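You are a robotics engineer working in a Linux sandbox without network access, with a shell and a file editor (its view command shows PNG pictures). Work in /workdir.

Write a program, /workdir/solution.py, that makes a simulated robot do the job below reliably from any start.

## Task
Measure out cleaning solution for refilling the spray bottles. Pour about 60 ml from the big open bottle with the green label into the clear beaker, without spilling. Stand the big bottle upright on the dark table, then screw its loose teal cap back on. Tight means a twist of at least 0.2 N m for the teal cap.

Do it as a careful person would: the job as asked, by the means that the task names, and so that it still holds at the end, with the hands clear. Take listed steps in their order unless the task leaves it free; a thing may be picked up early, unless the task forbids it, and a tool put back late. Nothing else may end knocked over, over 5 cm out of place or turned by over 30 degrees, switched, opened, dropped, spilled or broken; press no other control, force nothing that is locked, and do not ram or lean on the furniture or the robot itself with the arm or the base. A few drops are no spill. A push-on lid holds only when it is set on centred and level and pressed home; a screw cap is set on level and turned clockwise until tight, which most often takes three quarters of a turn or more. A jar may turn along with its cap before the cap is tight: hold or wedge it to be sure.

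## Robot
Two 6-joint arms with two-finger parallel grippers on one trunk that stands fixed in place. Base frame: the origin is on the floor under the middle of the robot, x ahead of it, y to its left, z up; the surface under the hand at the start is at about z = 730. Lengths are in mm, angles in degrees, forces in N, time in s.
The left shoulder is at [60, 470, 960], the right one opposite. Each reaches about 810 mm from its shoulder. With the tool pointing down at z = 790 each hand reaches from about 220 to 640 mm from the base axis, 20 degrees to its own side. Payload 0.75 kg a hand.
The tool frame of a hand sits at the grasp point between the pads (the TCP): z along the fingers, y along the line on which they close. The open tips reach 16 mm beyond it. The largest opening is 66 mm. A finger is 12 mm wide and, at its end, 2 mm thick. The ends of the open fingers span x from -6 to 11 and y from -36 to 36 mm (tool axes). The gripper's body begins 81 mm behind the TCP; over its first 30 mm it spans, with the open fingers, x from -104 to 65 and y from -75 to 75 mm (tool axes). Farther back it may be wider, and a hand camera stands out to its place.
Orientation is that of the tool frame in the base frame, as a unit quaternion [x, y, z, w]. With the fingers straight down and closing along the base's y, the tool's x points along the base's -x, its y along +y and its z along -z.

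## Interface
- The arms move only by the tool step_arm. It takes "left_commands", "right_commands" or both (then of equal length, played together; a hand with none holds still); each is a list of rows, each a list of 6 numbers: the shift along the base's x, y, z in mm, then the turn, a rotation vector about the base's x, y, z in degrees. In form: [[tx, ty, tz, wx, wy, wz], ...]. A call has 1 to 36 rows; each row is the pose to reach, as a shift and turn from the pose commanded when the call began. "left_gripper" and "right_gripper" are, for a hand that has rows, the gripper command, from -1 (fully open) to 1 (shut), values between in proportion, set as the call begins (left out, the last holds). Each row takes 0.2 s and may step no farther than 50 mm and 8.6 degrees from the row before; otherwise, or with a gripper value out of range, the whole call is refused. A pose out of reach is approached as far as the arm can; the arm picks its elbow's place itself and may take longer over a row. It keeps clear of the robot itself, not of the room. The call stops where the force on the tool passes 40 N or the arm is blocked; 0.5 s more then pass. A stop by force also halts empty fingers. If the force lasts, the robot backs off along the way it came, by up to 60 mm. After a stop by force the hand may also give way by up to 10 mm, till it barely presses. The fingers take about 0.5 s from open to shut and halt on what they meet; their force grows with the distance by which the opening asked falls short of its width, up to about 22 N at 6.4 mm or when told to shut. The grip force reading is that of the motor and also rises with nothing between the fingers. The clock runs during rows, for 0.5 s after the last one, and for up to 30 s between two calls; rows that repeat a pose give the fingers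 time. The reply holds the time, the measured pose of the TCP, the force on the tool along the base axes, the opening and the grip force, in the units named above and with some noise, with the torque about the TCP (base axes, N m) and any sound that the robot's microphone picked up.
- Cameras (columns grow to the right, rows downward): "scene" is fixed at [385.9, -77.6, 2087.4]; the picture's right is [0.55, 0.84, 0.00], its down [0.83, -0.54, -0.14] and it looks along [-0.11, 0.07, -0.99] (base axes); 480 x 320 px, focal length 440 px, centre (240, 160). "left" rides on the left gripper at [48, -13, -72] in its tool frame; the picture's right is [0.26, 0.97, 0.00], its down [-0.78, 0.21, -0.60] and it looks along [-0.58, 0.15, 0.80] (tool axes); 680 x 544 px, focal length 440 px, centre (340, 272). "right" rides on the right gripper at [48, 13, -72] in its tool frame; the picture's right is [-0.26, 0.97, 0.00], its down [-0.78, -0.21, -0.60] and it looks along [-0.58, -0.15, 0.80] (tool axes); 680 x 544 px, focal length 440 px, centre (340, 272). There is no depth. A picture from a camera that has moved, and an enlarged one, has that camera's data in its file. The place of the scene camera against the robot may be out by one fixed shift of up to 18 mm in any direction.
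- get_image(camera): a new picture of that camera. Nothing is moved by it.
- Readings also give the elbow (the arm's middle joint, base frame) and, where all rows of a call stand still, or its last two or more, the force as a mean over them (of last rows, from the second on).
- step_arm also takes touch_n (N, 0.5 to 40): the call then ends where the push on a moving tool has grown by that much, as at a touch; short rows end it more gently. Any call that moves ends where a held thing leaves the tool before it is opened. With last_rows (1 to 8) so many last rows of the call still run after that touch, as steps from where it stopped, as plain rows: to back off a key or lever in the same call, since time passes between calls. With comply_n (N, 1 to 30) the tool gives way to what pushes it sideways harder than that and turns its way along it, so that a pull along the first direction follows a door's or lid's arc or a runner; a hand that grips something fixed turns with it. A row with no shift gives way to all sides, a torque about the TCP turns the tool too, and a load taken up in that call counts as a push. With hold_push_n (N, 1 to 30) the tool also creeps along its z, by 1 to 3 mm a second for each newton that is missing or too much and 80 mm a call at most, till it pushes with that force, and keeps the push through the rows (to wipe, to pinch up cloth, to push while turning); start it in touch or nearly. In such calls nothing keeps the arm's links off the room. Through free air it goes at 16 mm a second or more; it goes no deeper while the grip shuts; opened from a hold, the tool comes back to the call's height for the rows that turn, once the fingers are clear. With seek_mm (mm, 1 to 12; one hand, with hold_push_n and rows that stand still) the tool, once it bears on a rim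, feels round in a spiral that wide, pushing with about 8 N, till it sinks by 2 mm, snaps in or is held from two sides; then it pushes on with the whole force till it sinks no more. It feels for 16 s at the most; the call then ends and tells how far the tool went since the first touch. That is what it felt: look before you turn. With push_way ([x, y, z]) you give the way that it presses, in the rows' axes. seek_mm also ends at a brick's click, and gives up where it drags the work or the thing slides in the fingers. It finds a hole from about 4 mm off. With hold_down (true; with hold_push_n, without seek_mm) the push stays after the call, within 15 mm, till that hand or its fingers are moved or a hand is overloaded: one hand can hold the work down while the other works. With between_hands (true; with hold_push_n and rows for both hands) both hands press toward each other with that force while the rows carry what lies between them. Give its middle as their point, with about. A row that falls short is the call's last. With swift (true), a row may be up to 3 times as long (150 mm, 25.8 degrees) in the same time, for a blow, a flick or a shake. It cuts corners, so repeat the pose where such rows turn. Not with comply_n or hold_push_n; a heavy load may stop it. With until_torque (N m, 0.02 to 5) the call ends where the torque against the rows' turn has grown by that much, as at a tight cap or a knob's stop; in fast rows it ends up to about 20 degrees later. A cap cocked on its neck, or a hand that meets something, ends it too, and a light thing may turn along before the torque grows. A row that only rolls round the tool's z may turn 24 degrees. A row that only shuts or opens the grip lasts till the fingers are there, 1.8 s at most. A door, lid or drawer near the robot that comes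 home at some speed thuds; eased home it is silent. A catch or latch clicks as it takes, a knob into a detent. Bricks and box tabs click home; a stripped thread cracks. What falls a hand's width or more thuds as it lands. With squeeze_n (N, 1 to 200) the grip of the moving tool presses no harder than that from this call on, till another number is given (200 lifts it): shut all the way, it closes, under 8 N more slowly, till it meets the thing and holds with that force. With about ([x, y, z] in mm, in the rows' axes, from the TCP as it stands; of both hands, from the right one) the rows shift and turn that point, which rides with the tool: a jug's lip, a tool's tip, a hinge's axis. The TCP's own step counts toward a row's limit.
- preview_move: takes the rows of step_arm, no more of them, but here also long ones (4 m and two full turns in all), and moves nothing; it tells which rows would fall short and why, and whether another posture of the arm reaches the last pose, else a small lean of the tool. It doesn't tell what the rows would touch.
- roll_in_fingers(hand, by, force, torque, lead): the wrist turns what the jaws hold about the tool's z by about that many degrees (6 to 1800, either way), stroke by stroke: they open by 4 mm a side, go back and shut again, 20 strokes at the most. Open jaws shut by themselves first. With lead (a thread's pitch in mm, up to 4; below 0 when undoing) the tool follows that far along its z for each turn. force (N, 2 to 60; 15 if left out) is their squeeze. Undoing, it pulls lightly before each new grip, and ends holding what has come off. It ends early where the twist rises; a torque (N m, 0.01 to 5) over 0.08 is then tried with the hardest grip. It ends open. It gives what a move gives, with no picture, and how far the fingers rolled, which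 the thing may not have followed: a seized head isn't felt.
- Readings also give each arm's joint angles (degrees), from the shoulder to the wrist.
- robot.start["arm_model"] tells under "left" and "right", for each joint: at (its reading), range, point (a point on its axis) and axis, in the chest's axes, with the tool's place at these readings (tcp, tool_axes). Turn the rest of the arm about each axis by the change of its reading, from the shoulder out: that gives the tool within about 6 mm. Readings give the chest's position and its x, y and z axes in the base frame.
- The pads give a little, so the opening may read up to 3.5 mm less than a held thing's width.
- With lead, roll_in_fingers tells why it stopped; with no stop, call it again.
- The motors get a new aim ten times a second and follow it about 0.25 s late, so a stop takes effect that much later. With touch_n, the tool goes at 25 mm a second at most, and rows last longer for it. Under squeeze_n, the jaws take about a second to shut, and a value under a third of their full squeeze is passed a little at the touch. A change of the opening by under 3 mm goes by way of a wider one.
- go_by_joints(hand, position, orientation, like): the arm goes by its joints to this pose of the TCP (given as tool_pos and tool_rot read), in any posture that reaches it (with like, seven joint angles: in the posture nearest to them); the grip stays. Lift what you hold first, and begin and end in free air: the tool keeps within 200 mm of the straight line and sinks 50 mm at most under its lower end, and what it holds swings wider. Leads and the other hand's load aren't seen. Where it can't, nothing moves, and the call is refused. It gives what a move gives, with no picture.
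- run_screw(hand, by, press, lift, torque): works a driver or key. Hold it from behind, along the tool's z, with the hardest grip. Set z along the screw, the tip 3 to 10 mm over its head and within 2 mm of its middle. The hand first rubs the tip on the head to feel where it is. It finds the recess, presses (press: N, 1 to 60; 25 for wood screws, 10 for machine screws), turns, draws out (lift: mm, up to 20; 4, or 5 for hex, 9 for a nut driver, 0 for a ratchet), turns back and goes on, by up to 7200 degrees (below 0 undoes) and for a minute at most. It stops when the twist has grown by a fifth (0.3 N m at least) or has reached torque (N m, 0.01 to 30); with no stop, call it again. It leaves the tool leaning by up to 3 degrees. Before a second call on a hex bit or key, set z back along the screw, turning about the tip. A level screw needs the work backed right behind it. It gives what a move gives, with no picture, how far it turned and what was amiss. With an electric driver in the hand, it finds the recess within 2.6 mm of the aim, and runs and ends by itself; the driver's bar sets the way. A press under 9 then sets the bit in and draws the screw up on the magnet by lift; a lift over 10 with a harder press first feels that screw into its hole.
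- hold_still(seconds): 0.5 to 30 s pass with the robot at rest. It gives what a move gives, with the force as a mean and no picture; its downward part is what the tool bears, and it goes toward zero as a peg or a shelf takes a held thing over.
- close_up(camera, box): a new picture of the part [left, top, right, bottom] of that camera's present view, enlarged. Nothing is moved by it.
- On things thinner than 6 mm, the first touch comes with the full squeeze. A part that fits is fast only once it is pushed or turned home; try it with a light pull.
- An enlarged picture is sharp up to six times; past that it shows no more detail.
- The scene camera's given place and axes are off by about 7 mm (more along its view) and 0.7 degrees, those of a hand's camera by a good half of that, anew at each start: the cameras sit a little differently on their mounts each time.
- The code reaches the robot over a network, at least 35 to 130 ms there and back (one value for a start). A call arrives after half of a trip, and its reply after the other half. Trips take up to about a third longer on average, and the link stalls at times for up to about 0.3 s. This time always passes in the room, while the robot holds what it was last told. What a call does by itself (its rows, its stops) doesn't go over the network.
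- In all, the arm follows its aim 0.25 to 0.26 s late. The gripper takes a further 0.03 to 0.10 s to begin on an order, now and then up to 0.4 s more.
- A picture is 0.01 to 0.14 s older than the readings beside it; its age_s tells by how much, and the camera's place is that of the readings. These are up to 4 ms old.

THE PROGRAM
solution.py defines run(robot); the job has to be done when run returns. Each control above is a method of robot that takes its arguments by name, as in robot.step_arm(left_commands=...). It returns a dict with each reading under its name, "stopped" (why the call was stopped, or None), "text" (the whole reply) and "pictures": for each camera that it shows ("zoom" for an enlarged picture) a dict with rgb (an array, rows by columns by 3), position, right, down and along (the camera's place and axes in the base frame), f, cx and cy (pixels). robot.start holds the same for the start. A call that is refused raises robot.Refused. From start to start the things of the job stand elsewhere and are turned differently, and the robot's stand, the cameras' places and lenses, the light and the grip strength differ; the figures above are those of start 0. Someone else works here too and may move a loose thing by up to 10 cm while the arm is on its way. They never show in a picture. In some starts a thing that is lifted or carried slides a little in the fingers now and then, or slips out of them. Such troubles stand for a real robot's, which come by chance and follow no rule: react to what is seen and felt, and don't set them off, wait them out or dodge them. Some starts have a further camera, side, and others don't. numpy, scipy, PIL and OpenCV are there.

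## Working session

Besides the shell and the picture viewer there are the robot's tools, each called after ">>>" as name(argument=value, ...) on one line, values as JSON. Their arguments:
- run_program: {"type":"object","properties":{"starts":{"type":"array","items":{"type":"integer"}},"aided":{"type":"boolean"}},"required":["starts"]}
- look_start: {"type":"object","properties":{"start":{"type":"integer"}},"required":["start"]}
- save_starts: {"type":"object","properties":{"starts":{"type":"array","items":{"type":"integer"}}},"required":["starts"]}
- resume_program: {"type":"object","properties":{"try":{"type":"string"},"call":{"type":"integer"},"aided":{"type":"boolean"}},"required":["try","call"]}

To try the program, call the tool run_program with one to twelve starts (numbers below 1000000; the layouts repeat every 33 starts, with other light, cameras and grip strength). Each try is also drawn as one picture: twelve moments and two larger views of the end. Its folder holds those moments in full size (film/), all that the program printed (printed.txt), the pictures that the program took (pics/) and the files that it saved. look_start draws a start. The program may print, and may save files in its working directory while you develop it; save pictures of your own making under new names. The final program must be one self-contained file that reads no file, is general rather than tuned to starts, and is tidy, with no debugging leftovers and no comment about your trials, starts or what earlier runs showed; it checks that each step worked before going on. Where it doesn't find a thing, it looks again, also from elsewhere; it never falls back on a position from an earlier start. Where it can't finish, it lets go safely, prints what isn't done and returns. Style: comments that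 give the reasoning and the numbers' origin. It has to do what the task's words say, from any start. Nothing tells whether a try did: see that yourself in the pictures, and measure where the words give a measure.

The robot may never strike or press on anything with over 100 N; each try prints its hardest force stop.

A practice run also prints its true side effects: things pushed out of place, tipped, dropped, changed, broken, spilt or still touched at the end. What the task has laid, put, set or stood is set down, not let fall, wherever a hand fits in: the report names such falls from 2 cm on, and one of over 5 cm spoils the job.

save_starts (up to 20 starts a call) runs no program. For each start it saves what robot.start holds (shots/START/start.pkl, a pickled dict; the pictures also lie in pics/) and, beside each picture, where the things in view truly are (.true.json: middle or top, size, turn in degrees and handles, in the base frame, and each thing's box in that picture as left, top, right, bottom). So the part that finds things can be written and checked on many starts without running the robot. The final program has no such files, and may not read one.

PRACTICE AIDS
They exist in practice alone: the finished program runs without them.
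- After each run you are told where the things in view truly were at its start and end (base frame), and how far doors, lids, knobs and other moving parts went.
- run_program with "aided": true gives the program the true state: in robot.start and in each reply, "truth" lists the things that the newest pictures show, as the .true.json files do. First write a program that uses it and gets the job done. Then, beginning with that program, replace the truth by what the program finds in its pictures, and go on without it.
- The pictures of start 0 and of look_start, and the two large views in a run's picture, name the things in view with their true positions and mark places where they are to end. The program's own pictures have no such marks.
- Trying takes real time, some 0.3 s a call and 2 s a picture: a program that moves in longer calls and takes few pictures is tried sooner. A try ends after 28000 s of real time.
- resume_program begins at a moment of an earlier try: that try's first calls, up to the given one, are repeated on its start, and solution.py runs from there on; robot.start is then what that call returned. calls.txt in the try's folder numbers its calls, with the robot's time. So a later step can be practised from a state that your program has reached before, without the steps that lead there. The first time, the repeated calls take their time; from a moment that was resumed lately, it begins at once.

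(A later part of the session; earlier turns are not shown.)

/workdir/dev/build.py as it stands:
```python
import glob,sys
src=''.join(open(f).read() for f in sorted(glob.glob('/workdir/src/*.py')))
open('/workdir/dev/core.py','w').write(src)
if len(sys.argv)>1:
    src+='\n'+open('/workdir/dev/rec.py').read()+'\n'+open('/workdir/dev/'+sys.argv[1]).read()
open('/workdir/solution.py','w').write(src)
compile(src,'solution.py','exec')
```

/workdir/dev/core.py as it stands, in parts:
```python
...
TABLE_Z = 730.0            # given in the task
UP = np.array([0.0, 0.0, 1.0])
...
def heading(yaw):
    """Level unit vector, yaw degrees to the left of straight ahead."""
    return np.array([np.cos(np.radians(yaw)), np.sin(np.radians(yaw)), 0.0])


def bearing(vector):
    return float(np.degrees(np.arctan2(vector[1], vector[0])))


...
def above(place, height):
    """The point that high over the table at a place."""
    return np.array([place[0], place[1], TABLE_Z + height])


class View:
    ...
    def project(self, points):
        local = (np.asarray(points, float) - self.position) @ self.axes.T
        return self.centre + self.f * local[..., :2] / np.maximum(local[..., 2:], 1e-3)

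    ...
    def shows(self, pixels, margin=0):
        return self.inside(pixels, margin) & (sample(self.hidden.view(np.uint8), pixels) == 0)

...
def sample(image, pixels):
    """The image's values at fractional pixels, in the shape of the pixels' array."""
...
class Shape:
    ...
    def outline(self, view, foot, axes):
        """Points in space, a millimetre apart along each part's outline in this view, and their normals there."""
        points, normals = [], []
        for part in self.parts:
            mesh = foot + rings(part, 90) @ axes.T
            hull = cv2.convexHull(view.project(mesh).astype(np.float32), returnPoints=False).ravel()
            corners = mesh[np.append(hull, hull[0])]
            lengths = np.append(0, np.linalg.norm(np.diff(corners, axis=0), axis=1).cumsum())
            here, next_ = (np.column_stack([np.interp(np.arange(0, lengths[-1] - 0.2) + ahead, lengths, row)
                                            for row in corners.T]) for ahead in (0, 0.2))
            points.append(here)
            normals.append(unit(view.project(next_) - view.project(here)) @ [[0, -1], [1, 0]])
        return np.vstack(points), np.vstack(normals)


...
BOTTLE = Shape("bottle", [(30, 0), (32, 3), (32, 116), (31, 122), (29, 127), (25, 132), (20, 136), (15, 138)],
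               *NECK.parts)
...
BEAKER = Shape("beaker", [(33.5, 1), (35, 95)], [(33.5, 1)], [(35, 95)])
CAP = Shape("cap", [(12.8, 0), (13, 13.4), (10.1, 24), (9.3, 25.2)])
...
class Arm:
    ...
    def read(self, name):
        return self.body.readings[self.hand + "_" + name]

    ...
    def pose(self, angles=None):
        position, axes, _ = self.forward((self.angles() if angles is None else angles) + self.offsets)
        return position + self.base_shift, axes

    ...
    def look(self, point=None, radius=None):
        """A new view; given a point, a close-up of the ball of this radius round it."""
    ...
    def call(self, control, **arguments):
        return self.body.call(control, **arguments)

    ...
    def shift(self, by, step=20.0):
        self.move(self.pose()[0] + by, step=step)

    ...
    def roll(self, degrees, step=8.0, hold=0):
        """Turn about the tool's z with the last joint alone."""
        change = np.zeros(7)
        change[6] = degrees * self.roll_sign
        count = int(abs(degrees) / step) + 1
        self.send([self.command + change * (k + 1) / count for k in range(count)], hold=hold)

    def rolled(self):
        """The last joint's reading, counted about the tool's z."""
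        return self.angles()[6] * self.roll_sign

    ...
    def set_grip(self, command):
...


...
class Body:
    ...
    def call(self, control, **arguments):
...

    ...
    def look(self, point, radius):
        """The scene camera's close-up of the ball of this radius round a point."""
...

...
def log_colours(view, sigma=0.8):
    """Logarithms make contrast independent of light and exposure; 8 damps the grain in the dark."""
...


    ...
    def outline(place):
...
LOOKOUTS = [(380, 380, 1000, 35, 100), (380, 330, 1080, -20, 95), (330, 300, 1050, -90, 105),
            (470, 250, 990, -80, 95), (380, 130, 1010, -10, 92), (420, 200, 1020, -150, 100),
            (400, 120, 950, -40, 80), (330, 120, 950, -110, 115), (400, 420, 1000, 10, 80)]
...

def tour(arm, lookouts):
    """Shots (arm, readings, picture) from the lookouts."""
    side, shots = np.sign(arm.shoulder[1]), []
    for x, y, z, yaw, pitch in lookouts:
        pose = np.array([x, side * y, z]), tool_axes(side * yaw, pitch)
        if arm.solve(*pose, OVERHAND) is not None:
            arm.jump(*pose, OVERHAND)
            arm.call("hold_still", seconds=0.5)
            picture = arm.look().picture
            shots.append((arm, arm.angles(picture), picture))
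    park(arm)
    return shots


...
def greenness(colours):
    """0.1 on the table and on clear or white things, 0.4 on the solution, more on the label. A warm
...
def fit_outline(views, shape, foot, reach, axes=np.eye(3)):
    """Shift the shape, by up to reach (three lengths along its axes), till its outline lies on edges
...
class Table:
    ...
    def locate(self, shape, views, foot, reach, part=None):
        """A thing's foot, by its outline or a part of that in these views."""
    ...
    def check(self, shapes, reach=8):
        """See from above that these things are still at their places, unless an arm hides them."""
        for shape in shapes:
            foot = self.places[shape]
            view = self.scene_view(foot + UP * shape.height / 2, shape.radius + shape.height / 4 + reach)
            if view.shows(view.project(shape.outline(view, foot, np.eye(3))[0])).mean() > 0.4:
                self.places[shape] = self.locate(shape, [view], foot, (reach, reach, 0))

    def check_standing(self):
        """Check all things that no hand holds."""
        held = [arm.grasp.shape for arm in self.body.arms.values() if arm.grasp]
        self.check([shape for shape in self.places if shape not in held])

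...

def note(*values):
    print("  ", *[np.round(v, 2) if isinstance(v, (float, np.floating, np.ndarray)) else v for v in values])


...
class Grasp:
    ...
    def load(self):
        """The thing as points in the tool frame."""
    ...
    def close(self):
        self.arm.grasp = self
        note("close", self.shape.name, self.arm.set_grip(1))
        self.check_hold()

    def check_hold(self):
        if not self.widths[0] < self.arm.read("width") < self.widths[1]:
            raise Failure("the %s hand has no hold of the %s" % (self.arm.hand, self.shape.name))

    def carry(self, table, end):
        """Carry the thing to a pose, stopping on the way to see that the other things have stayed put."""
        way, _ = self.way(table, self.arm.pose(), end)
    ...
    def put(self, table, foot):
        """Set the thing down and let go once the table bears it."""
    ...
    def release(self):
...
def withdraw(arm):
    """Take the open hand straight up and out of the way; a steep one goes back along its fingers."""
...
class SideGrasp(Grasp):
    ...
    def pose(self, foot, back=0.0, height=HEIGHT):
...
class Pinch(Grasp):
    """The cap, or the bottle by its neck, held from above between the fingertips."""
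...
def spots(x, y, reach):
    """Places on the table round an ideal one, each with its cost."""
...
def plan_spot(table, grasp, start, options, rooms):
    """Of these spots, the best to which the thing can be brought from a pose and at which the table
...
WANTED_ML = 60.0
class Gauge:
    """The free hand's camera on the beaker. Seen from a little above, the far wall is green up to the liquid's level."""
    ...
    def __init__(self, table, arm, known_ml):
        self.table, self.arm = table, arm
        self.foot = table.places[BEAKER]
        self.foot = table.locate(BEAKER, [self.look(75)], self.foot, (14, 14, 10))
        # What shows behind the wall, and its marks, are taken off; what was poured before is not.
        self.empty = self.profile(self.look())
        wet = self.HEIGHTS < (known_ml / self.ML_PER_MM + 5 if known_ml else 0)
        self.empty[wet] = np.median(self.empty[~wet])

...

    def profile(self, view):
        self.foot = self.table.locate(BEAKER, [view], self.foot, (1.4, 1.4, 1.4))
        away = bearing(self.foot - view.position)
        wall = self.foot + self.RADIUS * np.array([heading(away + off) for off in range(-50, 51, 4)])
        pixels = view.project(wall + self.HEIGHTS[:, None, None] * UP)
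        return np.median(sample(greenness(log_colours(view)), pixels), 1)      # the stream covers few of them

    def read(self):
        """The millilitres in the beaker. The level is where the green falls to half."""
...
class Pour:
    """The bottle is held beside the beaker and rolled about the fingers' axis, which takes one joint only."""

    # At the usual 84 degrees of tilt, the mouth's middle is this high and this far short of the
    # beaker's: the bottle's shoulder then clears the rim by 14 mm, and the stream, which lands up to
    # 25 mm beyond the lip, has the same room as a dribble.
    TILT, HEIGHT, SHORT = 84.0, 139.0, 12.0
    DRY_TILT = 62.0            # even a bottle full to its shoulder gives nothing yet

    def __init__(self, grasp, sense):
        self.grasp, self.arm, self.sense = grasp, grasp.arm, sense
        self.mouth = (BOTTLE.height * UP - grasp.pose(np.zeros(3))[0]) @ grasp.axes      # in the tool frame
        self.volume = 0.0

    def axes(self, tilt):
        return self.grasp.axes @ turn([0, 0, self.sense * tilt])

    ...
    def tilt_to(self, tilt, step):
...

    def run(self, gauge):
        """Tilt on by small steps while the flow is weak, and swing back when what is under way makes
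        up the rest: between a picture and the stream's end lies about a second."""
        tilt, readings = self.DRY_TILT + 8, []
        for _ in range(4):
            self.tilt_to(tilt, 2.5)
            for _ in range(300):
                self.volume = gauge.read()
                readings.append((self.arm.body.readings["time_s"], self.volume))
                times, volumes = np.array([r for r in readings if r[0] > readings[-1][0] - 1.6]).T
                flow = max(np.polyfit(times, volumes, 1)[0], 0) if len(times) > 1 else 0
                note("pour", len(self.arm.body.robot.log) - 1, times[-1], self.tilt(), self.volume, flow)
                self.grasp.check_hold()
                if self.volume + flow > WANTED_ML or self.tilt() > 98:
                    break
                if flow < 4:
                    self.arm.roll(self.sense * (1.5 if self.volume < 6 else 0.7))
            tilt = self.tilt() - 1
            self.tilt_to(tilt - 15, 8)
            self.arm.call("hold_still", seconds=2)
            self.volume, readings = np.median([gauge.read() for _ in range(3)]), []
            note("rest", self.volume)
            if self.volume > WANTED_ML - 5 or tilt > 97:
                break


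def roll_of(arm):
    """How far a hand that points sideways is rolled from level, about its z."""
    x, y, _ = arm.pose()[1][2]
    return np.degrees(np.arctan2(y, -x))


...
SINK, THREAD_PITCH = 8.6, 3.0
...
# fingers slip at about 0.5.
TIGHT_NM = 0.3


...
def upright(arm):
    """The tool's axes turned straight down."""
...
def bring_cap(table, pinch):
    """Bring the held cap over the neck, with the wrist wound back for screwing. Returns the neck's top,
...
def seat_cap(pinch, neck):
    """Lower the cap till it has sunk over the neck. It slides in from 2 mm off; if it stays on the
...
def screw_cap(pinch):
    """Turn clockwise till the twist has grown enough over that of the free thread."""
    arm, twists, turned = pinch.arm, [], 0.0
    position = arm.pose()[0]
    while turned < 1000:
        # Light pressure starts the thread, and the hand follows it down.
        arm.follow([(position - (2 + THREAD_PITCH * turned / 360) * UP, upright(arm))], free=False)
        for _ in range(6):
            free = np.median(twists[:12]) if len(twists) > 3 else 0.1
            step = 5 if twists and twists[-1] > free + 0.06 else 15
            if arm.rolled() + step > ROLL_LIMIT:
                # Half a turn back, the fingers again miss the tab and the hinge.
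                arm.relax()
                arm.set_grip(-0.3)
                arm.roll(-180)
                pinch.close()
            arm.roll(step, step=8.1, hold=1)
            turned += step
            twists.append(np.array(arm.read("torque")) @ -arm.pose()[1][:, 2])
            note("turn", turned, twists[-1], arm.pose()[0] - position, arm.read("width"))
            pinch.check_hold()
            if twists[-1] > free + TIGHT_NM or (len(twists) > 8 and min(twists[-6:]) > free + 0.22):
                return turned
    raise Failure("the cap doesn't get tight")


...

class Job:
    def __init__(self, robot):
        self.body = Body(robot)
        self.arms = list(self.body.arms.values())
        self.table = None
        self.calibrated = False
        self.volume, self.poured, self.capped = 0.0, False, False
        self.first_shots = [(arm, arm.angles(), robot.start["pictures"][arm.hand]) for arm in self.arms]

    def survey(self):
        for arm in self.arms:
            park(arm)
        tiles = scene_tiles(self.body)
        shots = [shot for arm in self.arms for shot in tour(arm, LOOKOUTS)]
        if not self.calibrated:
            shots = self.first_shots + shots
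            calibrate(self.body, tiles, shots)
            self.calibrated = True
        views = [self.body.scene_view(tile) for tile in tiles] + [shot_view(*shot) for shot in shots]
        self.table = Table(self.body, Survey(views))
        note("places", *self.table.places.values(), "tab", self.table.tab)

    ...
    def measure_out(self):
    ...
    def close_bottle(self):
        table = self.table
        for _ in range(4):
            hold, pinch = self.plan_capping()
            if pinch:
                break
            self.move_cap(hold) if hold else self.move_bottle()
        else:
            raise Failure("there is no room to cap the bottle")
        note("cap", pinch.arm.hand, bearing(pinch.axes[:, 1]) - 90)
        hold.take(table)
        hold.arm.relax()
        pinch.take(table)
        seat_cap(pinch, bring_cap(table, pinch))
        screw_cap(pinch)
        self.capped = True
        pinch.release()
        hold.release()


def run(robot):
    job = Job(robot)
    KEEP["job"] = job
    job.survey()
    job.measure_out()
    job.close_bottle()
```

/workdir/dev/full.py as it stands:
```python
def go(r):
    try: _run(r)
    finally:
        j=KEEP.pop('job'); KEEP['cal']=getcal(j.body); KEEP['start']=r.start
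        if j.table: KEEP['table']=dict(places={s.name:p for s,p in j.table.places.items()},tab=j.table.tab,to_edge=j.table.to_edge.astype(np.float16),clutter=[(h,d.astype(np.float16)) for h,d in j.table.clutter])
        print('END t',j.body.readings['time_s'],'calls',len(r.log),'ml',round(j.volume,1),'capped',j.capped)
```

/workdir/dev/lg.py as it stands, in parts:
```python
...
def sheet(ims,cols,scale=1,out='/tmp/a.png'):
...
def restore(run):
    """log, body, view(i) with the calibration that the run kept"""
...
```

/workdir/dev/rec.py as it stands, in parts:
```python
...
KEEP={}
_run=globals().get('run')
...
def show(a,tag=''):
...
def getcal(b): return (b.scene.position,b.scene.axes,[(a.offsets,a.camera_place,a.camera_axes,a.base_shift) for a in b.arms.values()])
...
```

```bash
cd /workdir
grep -v "locate beaker.*\[0. 0. 0.\]" runs/022_start22/printed.txt | head -120 | cut -c1-130
```

```text
   locate bottle 68 [0.93 3.33 0.  ] 0.83
   locate cap 69 [0.19 0.74 0.  ] 0.73
   locate beaker 70 [-0.93  0.56  0.  ] 0.66
   places [360.43 -24.67 730.  ] [ 394.19 -198.26  730.  ] [529.57  74.56 730.  ] tab -88.3
   pour left 1 24.66 spot [305. -45. 730.]
   locate bottle 73 [0. 0. 0.] 0.84
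   locate cap 74 [ 0.   -0.15  0.  ] 0.74
   locate bottle 77 [-1.02  1.3   1.76] 0.64
   locate cap 78 [0. 0. 0.] 0.73
   locate bottle 81 [ 0.44 -1.    0.78] 0.61
   locate cap 82 [0. 0. 0.] 0.73
   locate bottle 85 [-0.44  1.11  0.22] 0.45
   over [-0.93 -0.46  0.27]
   down [-0.08 -0.78 -0.42]
   close bottle 58.2
   locate cap 90 [0. 0. 0.] 0.74
   locate cap 93 [0. 0. 0.] 0.74
   locate cap 96 [0. 0. 0.] 0.73
   locate beaker 97 [0.15 0.   0.  ] 0.58
   locate cap 101 [0.   0.15 0.  ] 0.76
   locate beaker 105 [-2.42 -1.38  1.9 ] 0.76
   locate beaker 106 [-0.23 -0.23 -0.47] 0.75
   mouth 109 [ 3.1  -1.82 -0.78] 0.51
   aim [-0.8  -2.79  2.77]
   mouth 112 [0.22 0.16 0.22] 0.51
   aim [ 0.52 -0.3   2.21]
   locate beaker 115 [0.23 0.23 0.7 ] 0.78
   pour 115 156.0 69.47 0.0 0
   locate beaker 117 [-0.23  0.    0.  ] 0.78
   pour 117 157.8 71.03 0.0 0
   locate beaker 119 [0.23 0.   0.  ] 0.78
   pour 119 162.0 72.7 0.0 0
   pour 121 163.7 74.03 0.0 0
   pour 123 165.5 75.68 0.0 0
   locate beaker 125 [0.23 0.23 0.  ] 0.77
   pour 125 167.3 77.26 0.0 0
   locate beaker 127 [-0.23 -0.23  0.  ] 0.78
   pour 127 169.1 78.63 0.0 0
   pour 129 170.9 80.26 0.0 0
   pour 131 172.5 81.85 0.0 0
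   pour 133 174.4 83.2 24.82 0
   locate beaker 135 [ 0.   -0.23  0.  ] 0.72
   pour 135 176.2 83.6 33.66 0
   locate beaker 137 [0.   0.23 0.  ] 0.72
   pour 137 177.9 84.71 37.07 0
   locate beaker 139 [0.   0.23 0.  ] 0.72
   pour 139 179.7 85.14 49.99 0
   pour 141 182.0 85.97 56.79 0
   locate beaker 143 [ 0.   -0.23  0.  ] 0.71
   pour 143 184.2 87.2 69.71 0
   rest 78.55
   locate cap 153 [ 0.   -0.15  0.  ] 0.74
   locate beaker 154 [1.19 0.15 0.  ] 0.66
   locate cap 156 [0. 0. 0.] 0.74
   locate beaker 157 [ 0.74 -0.44  0.  ] 0.6
   locate cap 159 [0. 0. 0.] 0.73
   locate beaker 160 [-0.15 -0.15  0.  ] 0.66
   put [ 0.79 -1.26  7.48]
   locate bottle 173 [ 0.99 -3.33  0.  ] 0.82
   cap right -90.0
   locate bottle 175 [ 0.   -0.15  0.  ] 0.83
   locate cap 176 [0. 0. 0.] 0.73
   locate beaker 177 [-1.63  0.44  0.  ] 0.66
   locate bottle 179 [-0.46 -4.72  3.43] 0.66
   locate cap 180 [0. 0. 0.] 0.73
   locate bottle 183 [ 0.33  3.   -0.56] 0.61
   locate cap 184 [0. 0. 0.] 0.74
   locate bottle 187 [0.   2.22 0.67] 0.45
   over [-0.06 -0.04  0.35]
   down [-0.58 -1.19  0.11]
   close bottle 58.2
   locate cap 198 [0.22 0.   0.  ] 0.7
   locate cap 200 [ 0.   -0.37  0.  ] 0.73
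   locate cap 202 [-0.17 -0.17  0.  ] 0.67
   down [-0.62 -0.16  0.32]
   close cap 24.5
   locate bottle 212 [ 1.17 -0.83  1.  ] 0.61
   held 213 [ 1.   -0.22  0.89] 0.7
   over neck [ 0.09  0.16 -3.27]
   pressed [ 0.59  0.45 -7.38]
   turn 15.0 -0.0 [-0.12  0.47 -0.04] 24.0
   turn 30.0 0.09 [-0.5   0.79 -0.24] 24.0
   turn 45.0 0.06 [-0.82  1.32 -0.45] 24.0
   turn 60.0 0.04 [-0.85  1.88 -0.34] 24.0
   turn 75.0 0.08 [-0.84  2.2  -0.54] 24.0
   turn 90.0 0.09 [-0.76  2.39 -0.63] 24.0
   turn 105.0 0.07 [-0.56  2.3  -0.71] 24.0
   turn 120.0 0.08 [-0.56  2.21 -0.72] 24.0
   turn 135.0 0.07 [-0.58  2.07 -0.8 ] 24.0
   turn 150.0 0.11 [-0.36  1.81 -0.9 ] 24.0
   turn 165.0 0.07 [-0.06  1.52 -1.1 ] 24.0
   turn 180.0 0.06 [ 0.26  1.1  -1.11] 24.0
   turn 195.0 0.1 [ 0.56  0.9  -1.31] 24.0
   turn 210.0 0.12 [ 0.79  0.29 -1.43] 24.0
   turn 225.0 0.12 [ 1.1   0.01 -1.64] 24.0
   turn 240.0 0.08 [ 1.01 -0.19 -1.85] 24.0
   turn 255.0 0.1 [ 1.   -0.31 -1.95] 24.0
   turn 270.0 0.03 [ 1.12 -0.43 -2.15] 24.0
   turn 285.0 0.09 [ 1.02 -0.59 -2.24] 24.0
   turn 300.0 0.09 [ 0.72 -0.7  -2.56] 24.0
   turn 315.0 0.15 [ 0.34 -0.7  -2.67] 24.0
   turn 320.0 0.08 [ 0.22 -0.63 -2.67] 24.0
   turn 335.0 0.08 [ 0.03 -0.51 -2.68] 24.0
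   close cap 23.9
   turn 350.0 0.04 [-0.1  -0.01 -2.17] 23.9
   turn 365.0 0.08 [ 0.17  0.71 -2.41] 23.9
   turn 380.0 0.08 [-0.15  1.01 -2.51] 23.9
   turn 395.0 0.15 [-0.36  1.21 -2.72] 23.9
   turn 400.0 0.06 [-0.46  1.32 -2.71] 23.9
   turn 415.0 0.09 [-0.66  1.41 -2.91] 23.9
   turn 430.0 0.16 [-0.94  1.53 -3.14] 23.9
   turn 435.0 0.24 [-0.85  1.52 -3.11] 23.9
   turn 440.0 0.38 [-0.95  1.51 -3.13] 23.9
END t 369.4 calls 274 ml 78.6 capped True
```

View /workdir/runs/022_start22/film.png

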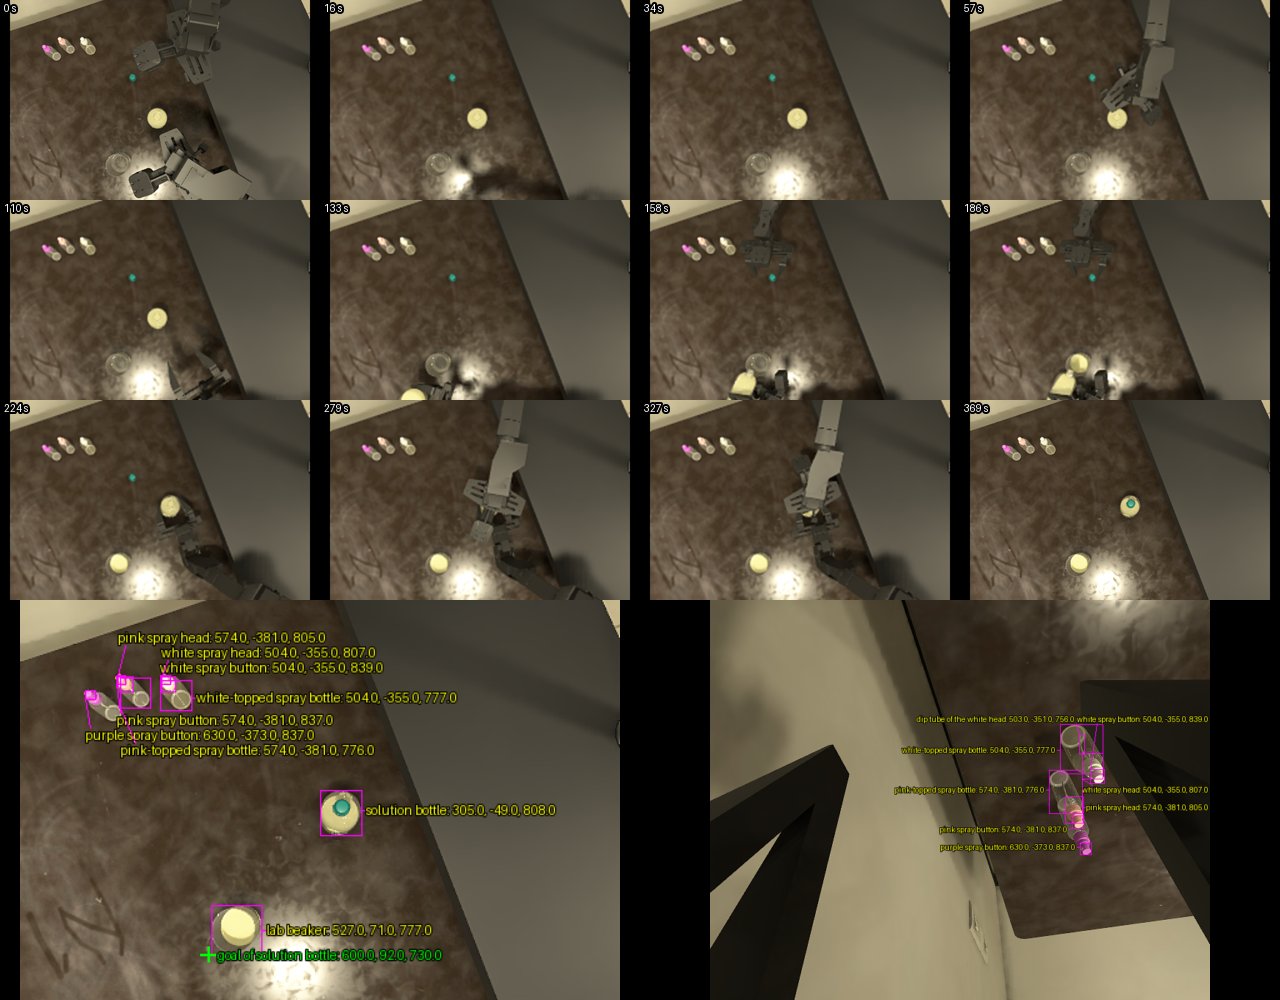

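```bash
cd /workdir && cat > dev/gz.py <<'EOF'
# gauge pictures of a run: python3 dev/gz.py RUN idx...
from lg import *
from core import *
import time
L,b,view=restore(sys.argv[1]); d=glob.glob(f'/workdir/runs/{sys.argv[1]}*')[0]
K=pickle.load(open(d+'/keep.pkl','rb')); foot=K['table']['places']['beaker']; ims=[]
for k,i in enumerate(map(int,sys.argv[2:])):
    v=view(i); t=time.time(); foot,s=fit_outline([v],BEAKER,foot,(14,14,10) if k==0 else (1.4,)*3); t=time.time()-t
    away=bearing(foot-v.position); H=Gauge.HEIGHTS
    wall=foot+32.9*np.array([heading(away+o) for o in range(-50,51,4)]); g=np.median(sample(greenness(log_colours(v)),v.project(wall+H[:,None,None]*UP)),1)
    if k==0: e=g
    g=g-e; lv=H[np.cumsum(g-max(np.percentile(g,95),.15)/2).argmax()]
    print(i,round(t,2),foot,round(s,2),lv,(g[::10]*100).astype(int)[:16])
    im=np.ascontiguousarray(v.rgb).copy()
    for p in v.project(foot+32.9*np.array([heading(o) for o in range(0,360,12)])+lv*UP): cv2.circle(im,tuple(int(x) for x in p*8),8,(255,0,0),-1,cv2.LINE_AA,3)
    ims.append((i,im[::-1,::-1]))
sheet(ims,4,0.55)
EOF
python3 dev/lg.py 022_start22 | tr ' ' '\n' | awk '$1+0>100 && $1+0<152' | tr '\n' ' '; python3 dev/gz.py 022_start22 115 129 131 133 135 137 143 148
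```

```text
101sz 102sz 105rz 106rz 108rz 109sz 111rz 112sz 115rz 117rz 119rz 121rz 123rz 125rz 127rz 129rz 131rz 133rz 135rz 137rz 139rz 141rz 143rz 146rz 147rz 148rz 115 3.55 [527.28  73.26 732.07] 0.78 0.0 [0 0 0 0 0 0 0 0 0 0 0 0 0 0 0 0]
129 0.36 [527.51  73.26 732.07] 0.76 0.0 [0 0 0 0 0 0 0 0 0 0 0 0 0 0 0 0]
131 0.32 [527.51  73.26 732.07] 0.75 0.0 [3 4 1 0 0 0 0 0 0 0 0 0 0 0 0 0]
133 0.36 [527.51  73.26 732.07] 0.72 7.800000000000001 [19 17 18 15  8  0  0  0  0  0  0  0 -1  0  0  0]
135 0.49 [527.28  73.03 732.07] 0.72 10.4 [17 17 16 15 13  9  0  0  0  0  0  0  0  0  0  0]
137 0.37 [527.28  73.03 732.07] 0.72 11.600000000000001 [20 19 17 17 16 14  6  1  0  0  0  0  0  0  0  0]
143 0.4 [527.28  73.26 732.07] 0.71 21.200000000000003 [21 21 20 19 20 19 18 17 17 17 15  3  0  0  0  0]
148 0.35 [527.51  73.49 732.07] 0.74 23.400000000000002 [20 20 21 20 19 19 20 20 17 16 16 15  5  0  0  0]
```

View /tmp/a.png

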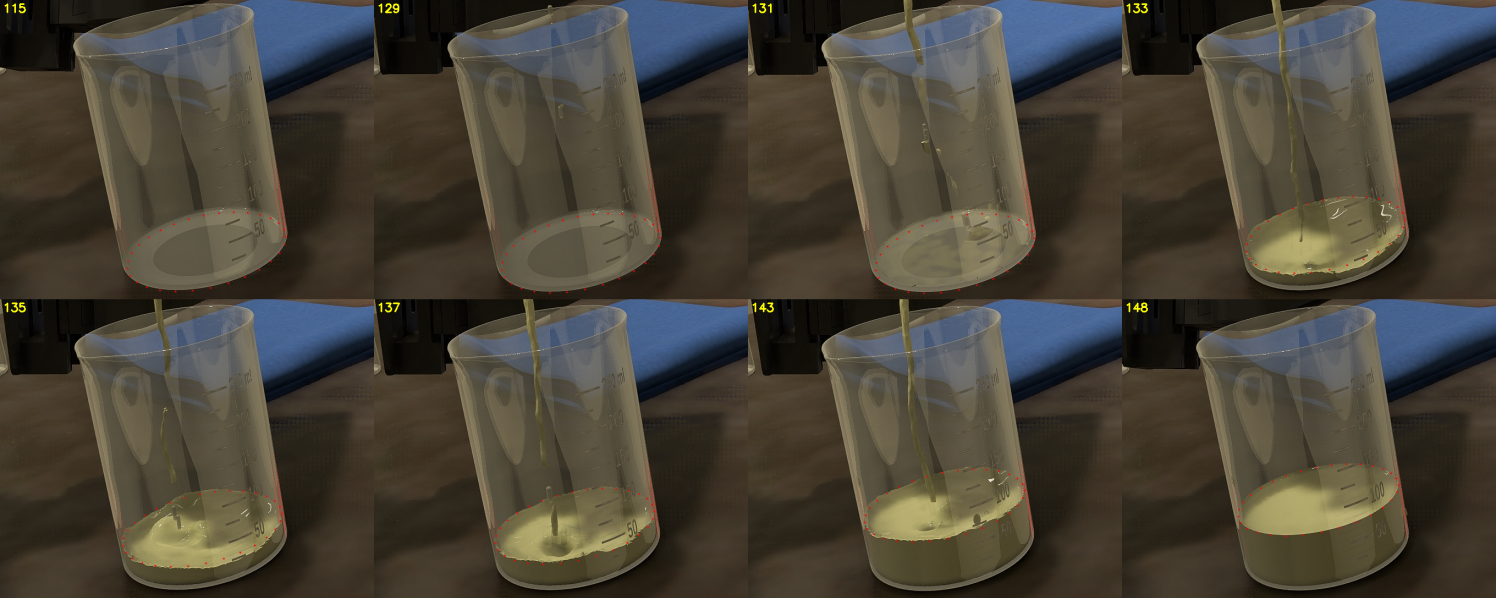

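```bash
cd /workdir && python3 - <<'EOF'
def sub(p,*pairs):
    p='/workdir/src/'+p; s=open(p).read()
    for a,b in zip(pairs[::2],pairs[1::2]):
        assert s.count(a)==1,(p,a,s.count(a)); s=s.replace(a,b)
    open(p,'w').write(s)
open('/workdir/dev/ed.py','w').write('''def sub(p,*pairs):
    p='/workdir/src/'+p; s=open(p).read()
    for a,b in zip(pairs[::2],pairs[1::2]):
        assert s.count(a)==1,(p,a,s.count(a)); s=s.replace(a,b)
    open(p,'w').write(s)
def cut(p,a,b,new):
    p='/workdir/src/'+p; s=open(p).read(); assert s.count(a)==1,(p,a,s.count(a)); i=s.index(a); j=s.index(b,i+1) if b else len(s)
    open(p,'w').write(s[:i]+new+s[j:])
''')
import sys; sys.path.insert(0,'/workdir/dev')
from ed import *
sub('15_things.py','a millimetre apart along','evenly spread along','np.arange(0, lengths[-1] - 0.2) + ahead','np.arange(0, lengths[-1] - 0.2, spacing) + ahead',
 '        points, normals = [], []\n','        points, normals, spacing = [], [], self.radius / 13\n')
cut('60_table.py','def note(',None,'')
sub('60_table.py','''            if view.shows(view.project(shape.outline(view, foot, np.eye(3))[0])).mean() > 0.4:''','''            note("seen", shape.name, view.shows(view.project(shape.outline(view, foot, np.eye(3))[0])).mean())
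            if view.shows(view.project(shape.outline(view, foot, np.eye(3))[0])).mean() > 0.4:''',
'''        """Check all things that no hand holds."""''','''        """Check all things that no hand holds, and that aren't known to have gone."""''',
'if shape not in held])','if shape not in held and shape not in self.doubts])')
sub('70_grasps.py','''        note("close", self.shape.name, self.arm.set_grip(1))
        self.check_hold()

    def check_hold(self):
        if not self.widths[0] < self.arm.read("width") < self.widths[1]:''','''        self.arm.set_grip(1)
        note("close", self.shape.name, self.arm.read("width"))
        self.check_hold()

    def holds(self):
        return self.widths[0] < self.arm.read("width") < self.widths[1]

    def check_hold(self):
        if not self.holds():''')
sub('80_pour.py','''        self.foot = table.locate(BEAKER, [self.look(75)], self.foot, (14, 14, 10))
''','''        self.foot = table.locate(BEAKER, [self.look(75)], self.foot, (14, 14, 10))
        self.refit()
''','''    def profile(self, view):
        self.foot = self.table.locate(BEAKER, [view], self.foot, (1.4, 1.4, 1.4))
''','''    def refit(self):
        self.foot = self.table.locate(BEAKER, [self.look()], self.foot, (3, 3, 3))

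    def profile(self, view):
''')
cut('80_pour.py','    def run(self, gauge):','def roll_of','''    def stream(self, gauge):
        """Tilt on by small steps while the flow is weak, till what is under way makes up the rest."""
        readings, stepped = [], -np.inf
        while self.tilt() < self.LAST_TILT:
            self.grasp.check_hold()
            self.volume, now = gauge.read(), self.arm.body.readings["time_s"]
            # Waves make a reading 3 ml off; a line through those of the last seconds is steadier.
            readings = [old for k, old in enumerate(readings) if old[0] > now - 2.5 or k > len(readings) - 3]
            readings.append((now, self.volume))
            times, volumes = np.array(readings).T
            flow, volume = np.polyfit(times - now, volumes, 1) if len(times) > 2 else (0, self.volume)
            note("pour", len(self.arm.body.robot.log) - 1, now, self.tilt(), self.volume, volume, flow)
            if volume + self.LATE_S * flow > WANTED_ML:
                return
            # A degree more lets out about 12 ml. The first 10 ml hardly show.
            if self.volume < 6:
                self.arm.roll(self.sense * 1.2)
            elif flow < 3 and now > stepped + 2:
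                self.arm.roll(self.sense * 0.6)
                stepped = now

    def run(self, gauge):
        """Pour, measure at rest, and top up if it is short."""
        tilt = self.DRY_TILT + 8
        for _ in range(4):
            self.tilt_to(tilt, 2.5)
            gauge.refit()
            self.stream(gauge)
            tilt = self.tilt() - 1
            self.arm.roll(-self.sense * 16)
            self.arm.call("hold_still", seconds=2)
            gauge.refit()
            self.volume = np.median([gauge.read() for _ in range(3)])
            note("rest", self.volume)
            if self.volume > WANTED_ML - 5 or tilt + 1 >= self.LAST_TILT:
                return


''')
sub('80_pour.py','''    DRY_TILT = 62.0            # even a bottle full to its shoulder gives nothing yet
''','''    DRY_TILT, LAST_TILT = 62.0, 97.0       # the stream begins near 80 degrees; by 97 most would be out
    LATE_S = 0.7               # from a picture to the stream's end: its age, the arm's delay and the fall
''')
sub('85_cap.py','TIGHT_NM = 0.3\n','TIGHT_NM = 0.34\n','min(twists[-6:]) > free + 0.22','min(twists[-5:]) > free + 0.24')
cut('90_job.py','        seat_cap(pinch, bring_cap(table, pinch))',None,'''        seat_cap(pinch, bring_cap(table, pinch))
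        self.seated = True
        screw_cap(pinch)
        pinch.release()
        hold.release()
        table.places[CAP] = table.places[BOTTLE] + (BOTTLE.height - SINK - THREAD_PITCH) * UP
        table.check([BOTTLE, CAP])
        self.capped = True

    def put_away(self, grasp):
        """Set down what a hand holds, at a free place near where it came from, or else at that very place."""
        table, arm, home = self.table, grasp.arm, self.table.places[grasp.shape]
        if grasp.shape is CAP and grasp.axes[2, 2] < -0.99:
            arm.shift(max(0, TABLE_Z + 210 - arm.pose()[0][2]) * UP)
            arm.roll(-arm.rolled())
            grasp = Pinch(arm, CAP, upright(arm))
        plan = plan_spot(table, grasp, arm.pose(), spots(*home[:2], 250), lambda then: [])
        if plan is None:
            table.doubts = dict.fromkeys(table.doubts, 0.0)
        grasp, spot = plan or (grasp, home)
        grasp.put(table, spot)

    def clear_hand(self, arm):
        grasp = arm.grasp
        if grasp is None:
            return withdraw(arm)
        standing = arm.pose()[0][2] < grasp.pose(above((0, 0), 10))[0][2]
        if standing or not grasp.holds() or (grasp.shape is CAP and self.seated):
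            return grasp.release()
        self.put_away(grasp)

    def clear_hands(self):
        """After a mishap: the bottle upright first, then the other hand away, then the bottle down."""
        arms = sorted(self.arms, key=lambda arm: isinstance(arm.grasp, SideGrasp))
        if isinstance(arms[1].grasp, SideGrasp):
            persist(lambda: arms[1].roll(-roll_of(arms[1]), 6))
        for arm in arms:
            persist(lambda: self.clear_hand(arm))


def persist(step, tries=4):
    for _ in range(tries):
        try:
            return step()
        except Failure as failure:
            print("While clearing the hands:", failure)


def run(robot):
    job = Job(robot)
    KEEP["job"] = job
    for attempt in range(ATTEMPTS):
        try:
            job.survey(attempt)
            if not job.poured:
                job.measure_out()
            job.close_bottle()
            print("Done: %.0f ml are in the beaker, and the bottle stands capped." % job.volume)
            return
        except Failure as failure:
            print("Attempt %d: %s" % (attempt + 1, failure))
            note("FAILURE", len(robot.log) - 1, str(failure))
            job.clear_hands()
    if not job.poured:
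        print("Not done: the beaker holds about %.0f ml, not %.0f." % (job.volume, WANTED_ML))
    print("Not done: the cap isn't screwed on tight.")
''')
sub('90_job.py','self.volume, self.poured, self.capped = 0.0, False, False','self.volume, self.poured, self.seated, self.capped = 0.0, False, False, False',
'class Job:','ATTEMPTS = 5\n\n\nclass Job:','''    def survey(self):
''','''    def survey(self, attempt):
        """Look the table over; each further attempt does so from somewhat other places."""
        aside = 30 * (attempt > 0) * heading(100 * attempt)
        lookouts = np.array(LOOKOUTS) + np.append(aside, [aside[1] / 2, 0])
''','tour(arm, LOOKOUTS)','tour(arm, lookouts)')
EOF
cat > dev/full.py <<'EOF'
_NOTES=[]
def note(*v): _NOTES.append(' '.join(str(np.round(x,2)) if isinstance(x,(float,np.floating,np.ndarray)) else str(x) for x in v))
def go(r):
    try: _run(r)
    finally:
        open('notes.txt','w').write('\n'.join(_NOTES)+'\n')
        j=KEEP.pop('job'); KEEP['cal']=getcal(j.body); KEEP['start']=r.start
        if j.table: KEEP['table']=dict(places={s.name:p for s,p in j.table.places.items()},tab=j.table.tab,to_edge=j.table.to_edge.astype(np.float16),clutter=[(h,d.astype(np.float16)) for h,d in j.table.clutter])
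        print('END t',j.body.readings['time_s'],'calls',len(r.log))
EOF
python3 - <<'EOF'
p='/workdir/dev/build.py'; s=open(p).read()
s=s.replace("open('/workdir/dev/core.py','w').write(src)","open('/workdir/dev/core.py','w').write(src+'\\ndef note(*v): pass\\n')")
open(p,'w').write(s)
EOF
python3 dev/build.py full.py; du -sh runs/022_start22; df -h /workdir | tail -1
```

```text
118M	runs/022_start22
/dev/vda        252G  3.0G   79G   4% /
```

>>> run_program(starts=[100,101,108,99])

```text
start 100: the program did not end by itself; ended at 325 s after 1294 calls; force stops 0; side effects: solution bottle tipped; solution bottle is still touched; picture: runs/023_start100/film.png
truly, at the start (base frame, mm): solution bottle middle [444.0, -92.0, 808.0], turned 36.0 degrees; lab beaker middle [514.0, 50.0, 777.0], turned -165.0 degrees; dark table top [750.0, 92.0, 730.0], turned 180.0 degrees; white spray button middle [426.0, -355.0, 839.0], slid to -0.0 (shut 0.0, open 5.0); white spray head middle [426.0, -355.0, 807.0], turned 70.0 degrees; pink spray button middle [496.0, -381.0, 837.0], slid to -0.0 (shut 0.0, open 5.0); flip lid of the solution bottle middle [313.0, -200.0, 750.0], turned to -0.0 degrees (shut 0.0, open 150.0); pink spray head middle [496.0, -381.0, 805.0], turned -140.0 degrees; white-topped spray bottle middle [426.0, -355.0, 777.0], turned 70.0 degrees; purple spray button middle [553.0, -373.0, 837.0], slid to -0.0 (shut 0.0, open 5.0); dip tube of the white head middle [425.0, -351.0, 756.0], turned to -0.1 degrees (shut -32.0, open 32.0); purple spray head middle [553.0, -373.0, 805.0], turned -30.0 degrees; pink-topped spray bottle middle [496.0, -381.0, 776.0], turned -140.0 degrees; dip tube of the pink head middle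 [499.0, -379.0, 756.0], turned to -0.1 degrees (shut -32.0, open 32.0); purple-topped spray bottle middle [553.0, -373.0, 776.0], turned -30.0 degrees; dip tube of the purple head middle [549.0, -375.0, 756.0], turned to -0.1 degrees (shut -32.0, open 32.0)
truly, at the end (base frame, mm): solution bottle middle [579.0, 107.0, 867.0], turned -24.0 degrees; lab beaker middle [514.0, 50.0, 777.0], turned -165.0 degrees; dark table top [750.0, 92.0, 730.0], turned 180.0 degrees; flip lid of the solution bottle middle [313.0, -200.0, 750.0], turned to -0.0 degrees (shut 0.0, open 150.0); white spray button middle [426.0, -355.0, 839.0], slid to -0.0 (shut 0.0, open 5.0); white spray head middle [426.0, -355.0, 807.0], turned 70.0 degrees; white-topped spray bottle middle [426.0, -355.0, 777.0], turned 70.0 degrees; folded duster middle [849.0, 285.0, 741.0]; pink spray button middle [496.0, -381.0, 837.0], slid to -0.0 (shut 0.0, open 5.0); blue-topped spray bottle middle [620.0, 450.0, 776.0], turned 0.0 degrees; pink spray head middle [496.0, -381.0, 805.0], turned -140.0 degrees; pink-topped spray bottle middle [496.0, -381.0, 776.0], turned -140.0 degrees; purple spray button middle [553.0, -373.0, 837.0], slid to -0.0 (shut 0.0, open 5.0); purple spray head middle [553.0, -373.0, 805.0], turned -30.0 degrees; purple-topped spray bottle middle [553.0, -373.0, 776.0], turned -30.0 degrees
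truly, parts that move: white spray button slides from 0 (shut) to 5 (open) mm: -0 at the start, -0 to -0 on the way, -0 at the end; pink spray button slides from 0 (shut) to 5 (open) mm: -0 at the start, -0 to -0 on the way, -0 at the end; flip lid of the solution bottle turns from 0 (shut) to 150 (open) degrees: -0 at the start, -0 to -0 on the way, -0 at the end; purple spray button slides from 0 (shut) to 5 (open) mm: -0 at the start, -0 to -0 on the way, -0 at the end; dip tube of the white head turns from -32 (shut) to 32 (open) degrees: -0.1 at the start, -0.1 to -0.1 on the way, -0.1 at the end; dip tube of the pink head turns from -32 (shut) to 32 (open) degrees: -0.1 at the start, -0.1 to -0.1 on the way, -0.1 at the end; dip tube of the purple head turns from -32 (shut) to 32 (open) degrees: -0.1 at the start, -0.1 to -0.1 on the way, -0.1 at the end; blue spray button slides from 0 (shut) to 5 (open) mm: -0 at the start, -0 to -0 on the way, -0 at the end

start 101: the program did not end by itself; ended at 620 s after 1931 calls; force stops 0; side effects: solution bottle tipped; solution bottle is still touched; picture: runs/023_start101/film.png
truly, at the start (base frame, mm): solution bottle middle [459.0, -59.0, 808.0], turned -94.0 degrees; lab beaker middle [373.0, 141.0, 777.0], turned -17.0 degrees; dark table top [700.0, 92.0, 730.0], turned -180.0 degrees; white spray button middle [375.0, -355.0, 839.0], slid to -0.0 (shut 0.0, open 5.0); white spray head middle [375.0, -355.0, 807.0], turned 70.0 degrees; pink spray button middle [445.0, -381.0, 837.0], slid to -0.0 (shut 0.0, open 5.0); pink spray head middle [445.0, -381.0, 805.0], turned -140.0 degrees; white-topped spray bottle middle [375.0, -355.0, 777.0], turned 70.0 degrees; dip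 tube of the white head middle [374.0, -351.0, 756.0], turned to -0.1 degrees (shut -32.0, open 32.0); pink-topped spray bottle middle [445.0, -381.0, 776.0], turned -140.0 degrees; dip tube of the pink head middle [448.0, -379.0, 756.0], turned to -0.1 degrees (shut -32.0, open 32.0)
truly, at the end (base frame, mm): solution bottle middle [287.0, 147.0, 863.0], turned -96.0 degrees; lab beaker middle [373.0, 141.0, 777.0], turned -17.0 degrees; dark table top [700.0, 92.0, 730.0], turned -180.0 degrees; blue spray button middle [570.0, 450.0, 837.0], slid to -0.0 (shut 0.0, open 5.0); blue spray head middle [570.0, 450.0, 805.0], turned 0.0 degrees; blue-topped spray bottle middle [570.0, 450.0, 776.0], turned 0.0 degrees; sponge middle [590.0, 620.0, 746.0]; green spray button middle [680.0, 470.0, 839.0], slid to -0.0 (shut 0.0, open 5.0); green spray head middle [680.0, 470.0, 807.0], turned -120.0 degrees; flip lid of the solution bottle middle [262.0, -200.0, 750.0], turned to -0.0 degrees (shut 0.0, open 150.0); green-topped spray bottle middle [680.0, 470.0, 777.0], turned -120.0 degrees; dip tube of the green head middle [679.0, 466.0, 756.0], turned to -0.1 degrees (shut -32.0, open 32.0)
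truly, parts that move: white spray button slides from 0 (shut) to 5 (open) mm: -0 at the start, -0 to -0 on the way, -0 at the end; pink spray button slides from 0 (shut) to 5 (open) mm: -0 at the start, -0 to -0 on the way, -0 at the end; dip tube of the white head turns from -32 (shut) to 32 (open) degrees: -0.1 at the start, -0.1 to -0.1 on the way, -0.1 at the end; dip tube of the pink head turns from -32 (shut) to 32 (open) degrees: -0.1 at the start, -0.1 to -0.1 on the way, -0.1 at the end; blue spray button slides from 0 (shut) to 5 (open) mm: -0 at the start, -0 to -0 on the way, -0 at the end; flip lid of the solution bottle turns from 0 (shut) to 150 (open) degrees: -0 at the start, -0 to -0 on the way, -0 at the end; green spray button slides from 0 (shut) to 5 (open) mm: -0 at the start, -0 to -0 on the way, -0 at the end; dip tube of the purple head turns from -32 (shut) to 32 (open) degrees: -0.1 at the start, -0.1 to -0.1 on the way, -0.1 at the end

start 108: the simulator could not run this start; take another

start 99: the program ran to its end; ended at 272 s after 313 calls; force stops 1, the hardest at 40 N; side effects: solution bottle is still touched; picture: runs/023_start99/film.png
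truly, at the start (base frame, mm): solution bottle middle [382.0, -232.0, 808.0], turned 160.0 degrees; lab beaker middle [397.0, 159.0, 777.0], turned 18.0 degrees; dark table top [700.0, 92.0, 730.0], turned 180.0 degrees; white spray button middle [388.0, -355.0, 839.0], slid to -0.0 (shut 0.0, open 5.0); white spray head middle [388.0, -355.0, 807.0], turned 70.0 degrees; flip lid of the solution bottle middle [275.0, -200.0, 750.0], turned to -0.0 degrees (shut 0.0, open 150.0); teal cap middle [275.0, -200.0, 740.0], turned 180.0 degrees; pink spray head middle [458.0, -381.0, 805.0], turned -140.0 degrees; purple spray button middle [515.0, -373.0, 837.0], slid to -0.0 (shut 0.0, open 5.0); white-topped spray bottle middle [388.0, -355.0, 777.0], turned 70.0 degrees; dip tube of the white head middle [387.0, -351.0, 756.0], turned to -0.1 degrees (shut -32.0, open 32.0); purple spray head middle [515.0, -373.0, 805.0], turned -30.0 degrees; pink-topped spray bottle middle [458.0, -381.0, 776.0], turned -140.0 degrees; dip tube of the pink head middle [461.0, -379.0, 756.0], turned to -0.1 degrees (shut -32.0, open 32.0)
truly, at the end (base frame, mm): solution bottle middle [450.0, 95.0, 812.0], turned 157.0 degrees; lab beaker middle [397.0, 159.0, 777.0], turned 18.0 degrees; dark table top [700.0, 92.0, 730.0], turned 180.0 degrees; blue spray head middle [570.0, 450.0, 805.0], turned 0.0 degrees; blue spray button middle [570.0, 450.0, 837.0], slid to -0.0 (shut 0.0, open 5.0); blue-topped spray bottle middle [570.0, 450.0, 776.0], turned 0.0 degrees; flip lid of the solution bottle middle [275.0, -200.0, 750.0], turned to -0.0 degrees (shut 0.0, open 150.0); folded duster middle [799.0, 285.0, 741.0]; green spray head middle [680.0, 470.0, 807.0], turned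 -120.0 degrees; green spray button middle [680.0, 470.0, 839.0], slid to -0.0 (shut 0.0, open 5.0); dip tube of the green head middle [680.0, 466.0, 756.0], turned to -0.1 degrees (shut -32.0, open 32.0); green-topped spray bottle middle [680.0, 470.0, 777.0], turned -120.0 degrees
truly, parts that move: white spray button slides from 0 (shut) to 5 (open) mm: -0 at the start, -0 to -0 on the way, -0 at the end; flip lid of the solution bottle turns from 0 (shut) to 150 (open) degrees: -0 at the start, -0 to -0 on the way, -0 at the end; purple spray button slides from 0 (shut) to 5 (open) mm: -0 at the start, -0 to -0 on the way, -0 at the end; dip tube of the white head turns from -32 (shut) to 32 (open) degrees: -0.1 at the start, -0.1 to -0.1 on the way, -0.1 at the end; dip tube of the pink head turns from -32 (shut) to 32 (open) degrees: -0.1 at the start, -0.1 to -0.1 on the way, -0.1 at the end; dip tube of the purple head turns from -32 (shut) to 32 (open) degrees: -0.1 at the start, -0.1 to -0.1 on the way, -0.1 at the end; blue spray button slides from 0 (shut) to 5 (open) mm: -0 at the start, -0 to -0 on the way, -0 at the end; green spray button slides from 0 (shut) to 5 (open) mm: -0 at the start, -0 to -0 on the way, -0 at the end
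Attempt 1: the right arm was stopped: stopped in row 4 (right hand): the force on the tool passed its limit at 40 N (the readings are from after the stop); the commanded pose is now the measured one
While clearing the hands: there is no free way for the bottle
While clearing the hands: there is no free way for the bottle
While clearing the hands: there is no free way for the bottle
While clearing the hands: there is no free way for the bottle
Attempt 2: go_by_joints was refused: it found no way there; nothing moved
While clearing the hands: step_arm was refused: row 2 steps farther than a row can; nothing moved
While clearing the hands: step_arm was refused: row 2 steps farther than a row can; nothing moved
While clearing the hands: step_arm was refused: row 2 steps farther than a row can; nothing moved
While clearing the hands: step_arm was refused: row 2 steps farther than a row can; nothing moved
Attempt 3: go_by_joints was refused: it found no way there; nothing moved
While clearing the hands: step_arm was refused: row 2 steps farther than a row can; nothing moved
While clearing the hands: step_arm was refused: row 2 steps farther than a row can; nothing moved
While clearing the hands: step_arm was refused: row 2 steps farther than a row can; nothing moved
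While clearing the hands: step_arm was refused: row 2 steps farther than a row can; nothing moved
Attempt 4: go_by_joints was refused: it found no way there; nothing moved
While clearing the hands: step_arm was refused: row 2 steps farther than a row can; nothing moved
While clearing the hands: step_arm was refused: row 2 steps farther than a row can; nothing moved
While clearing the hands: step_arm was refused: row 2 steps farther than a row can; nothing moved
While clearing the hands: step_arm was refused: row 2 steps farther than a row can; nothing moved
Attempt 5: go_by_joints was refused: it found no way there; nothing moved
While clearing the hands: step_arm was refused: row 2 steps farther than a row can; nothing moved
While clearing the hands: step_arm was refused: row 2 steps farther than a row can; nothing moved
While clearing the hands: step_arm was refused: row 2 steps farther than a row can; nothing moved
While clearing the hands: step_arm was refused: row 2 steps farther than a row can; nothing moved
Not done: the cap isn't screwed on tight.
END t 272.1 calls 294
```

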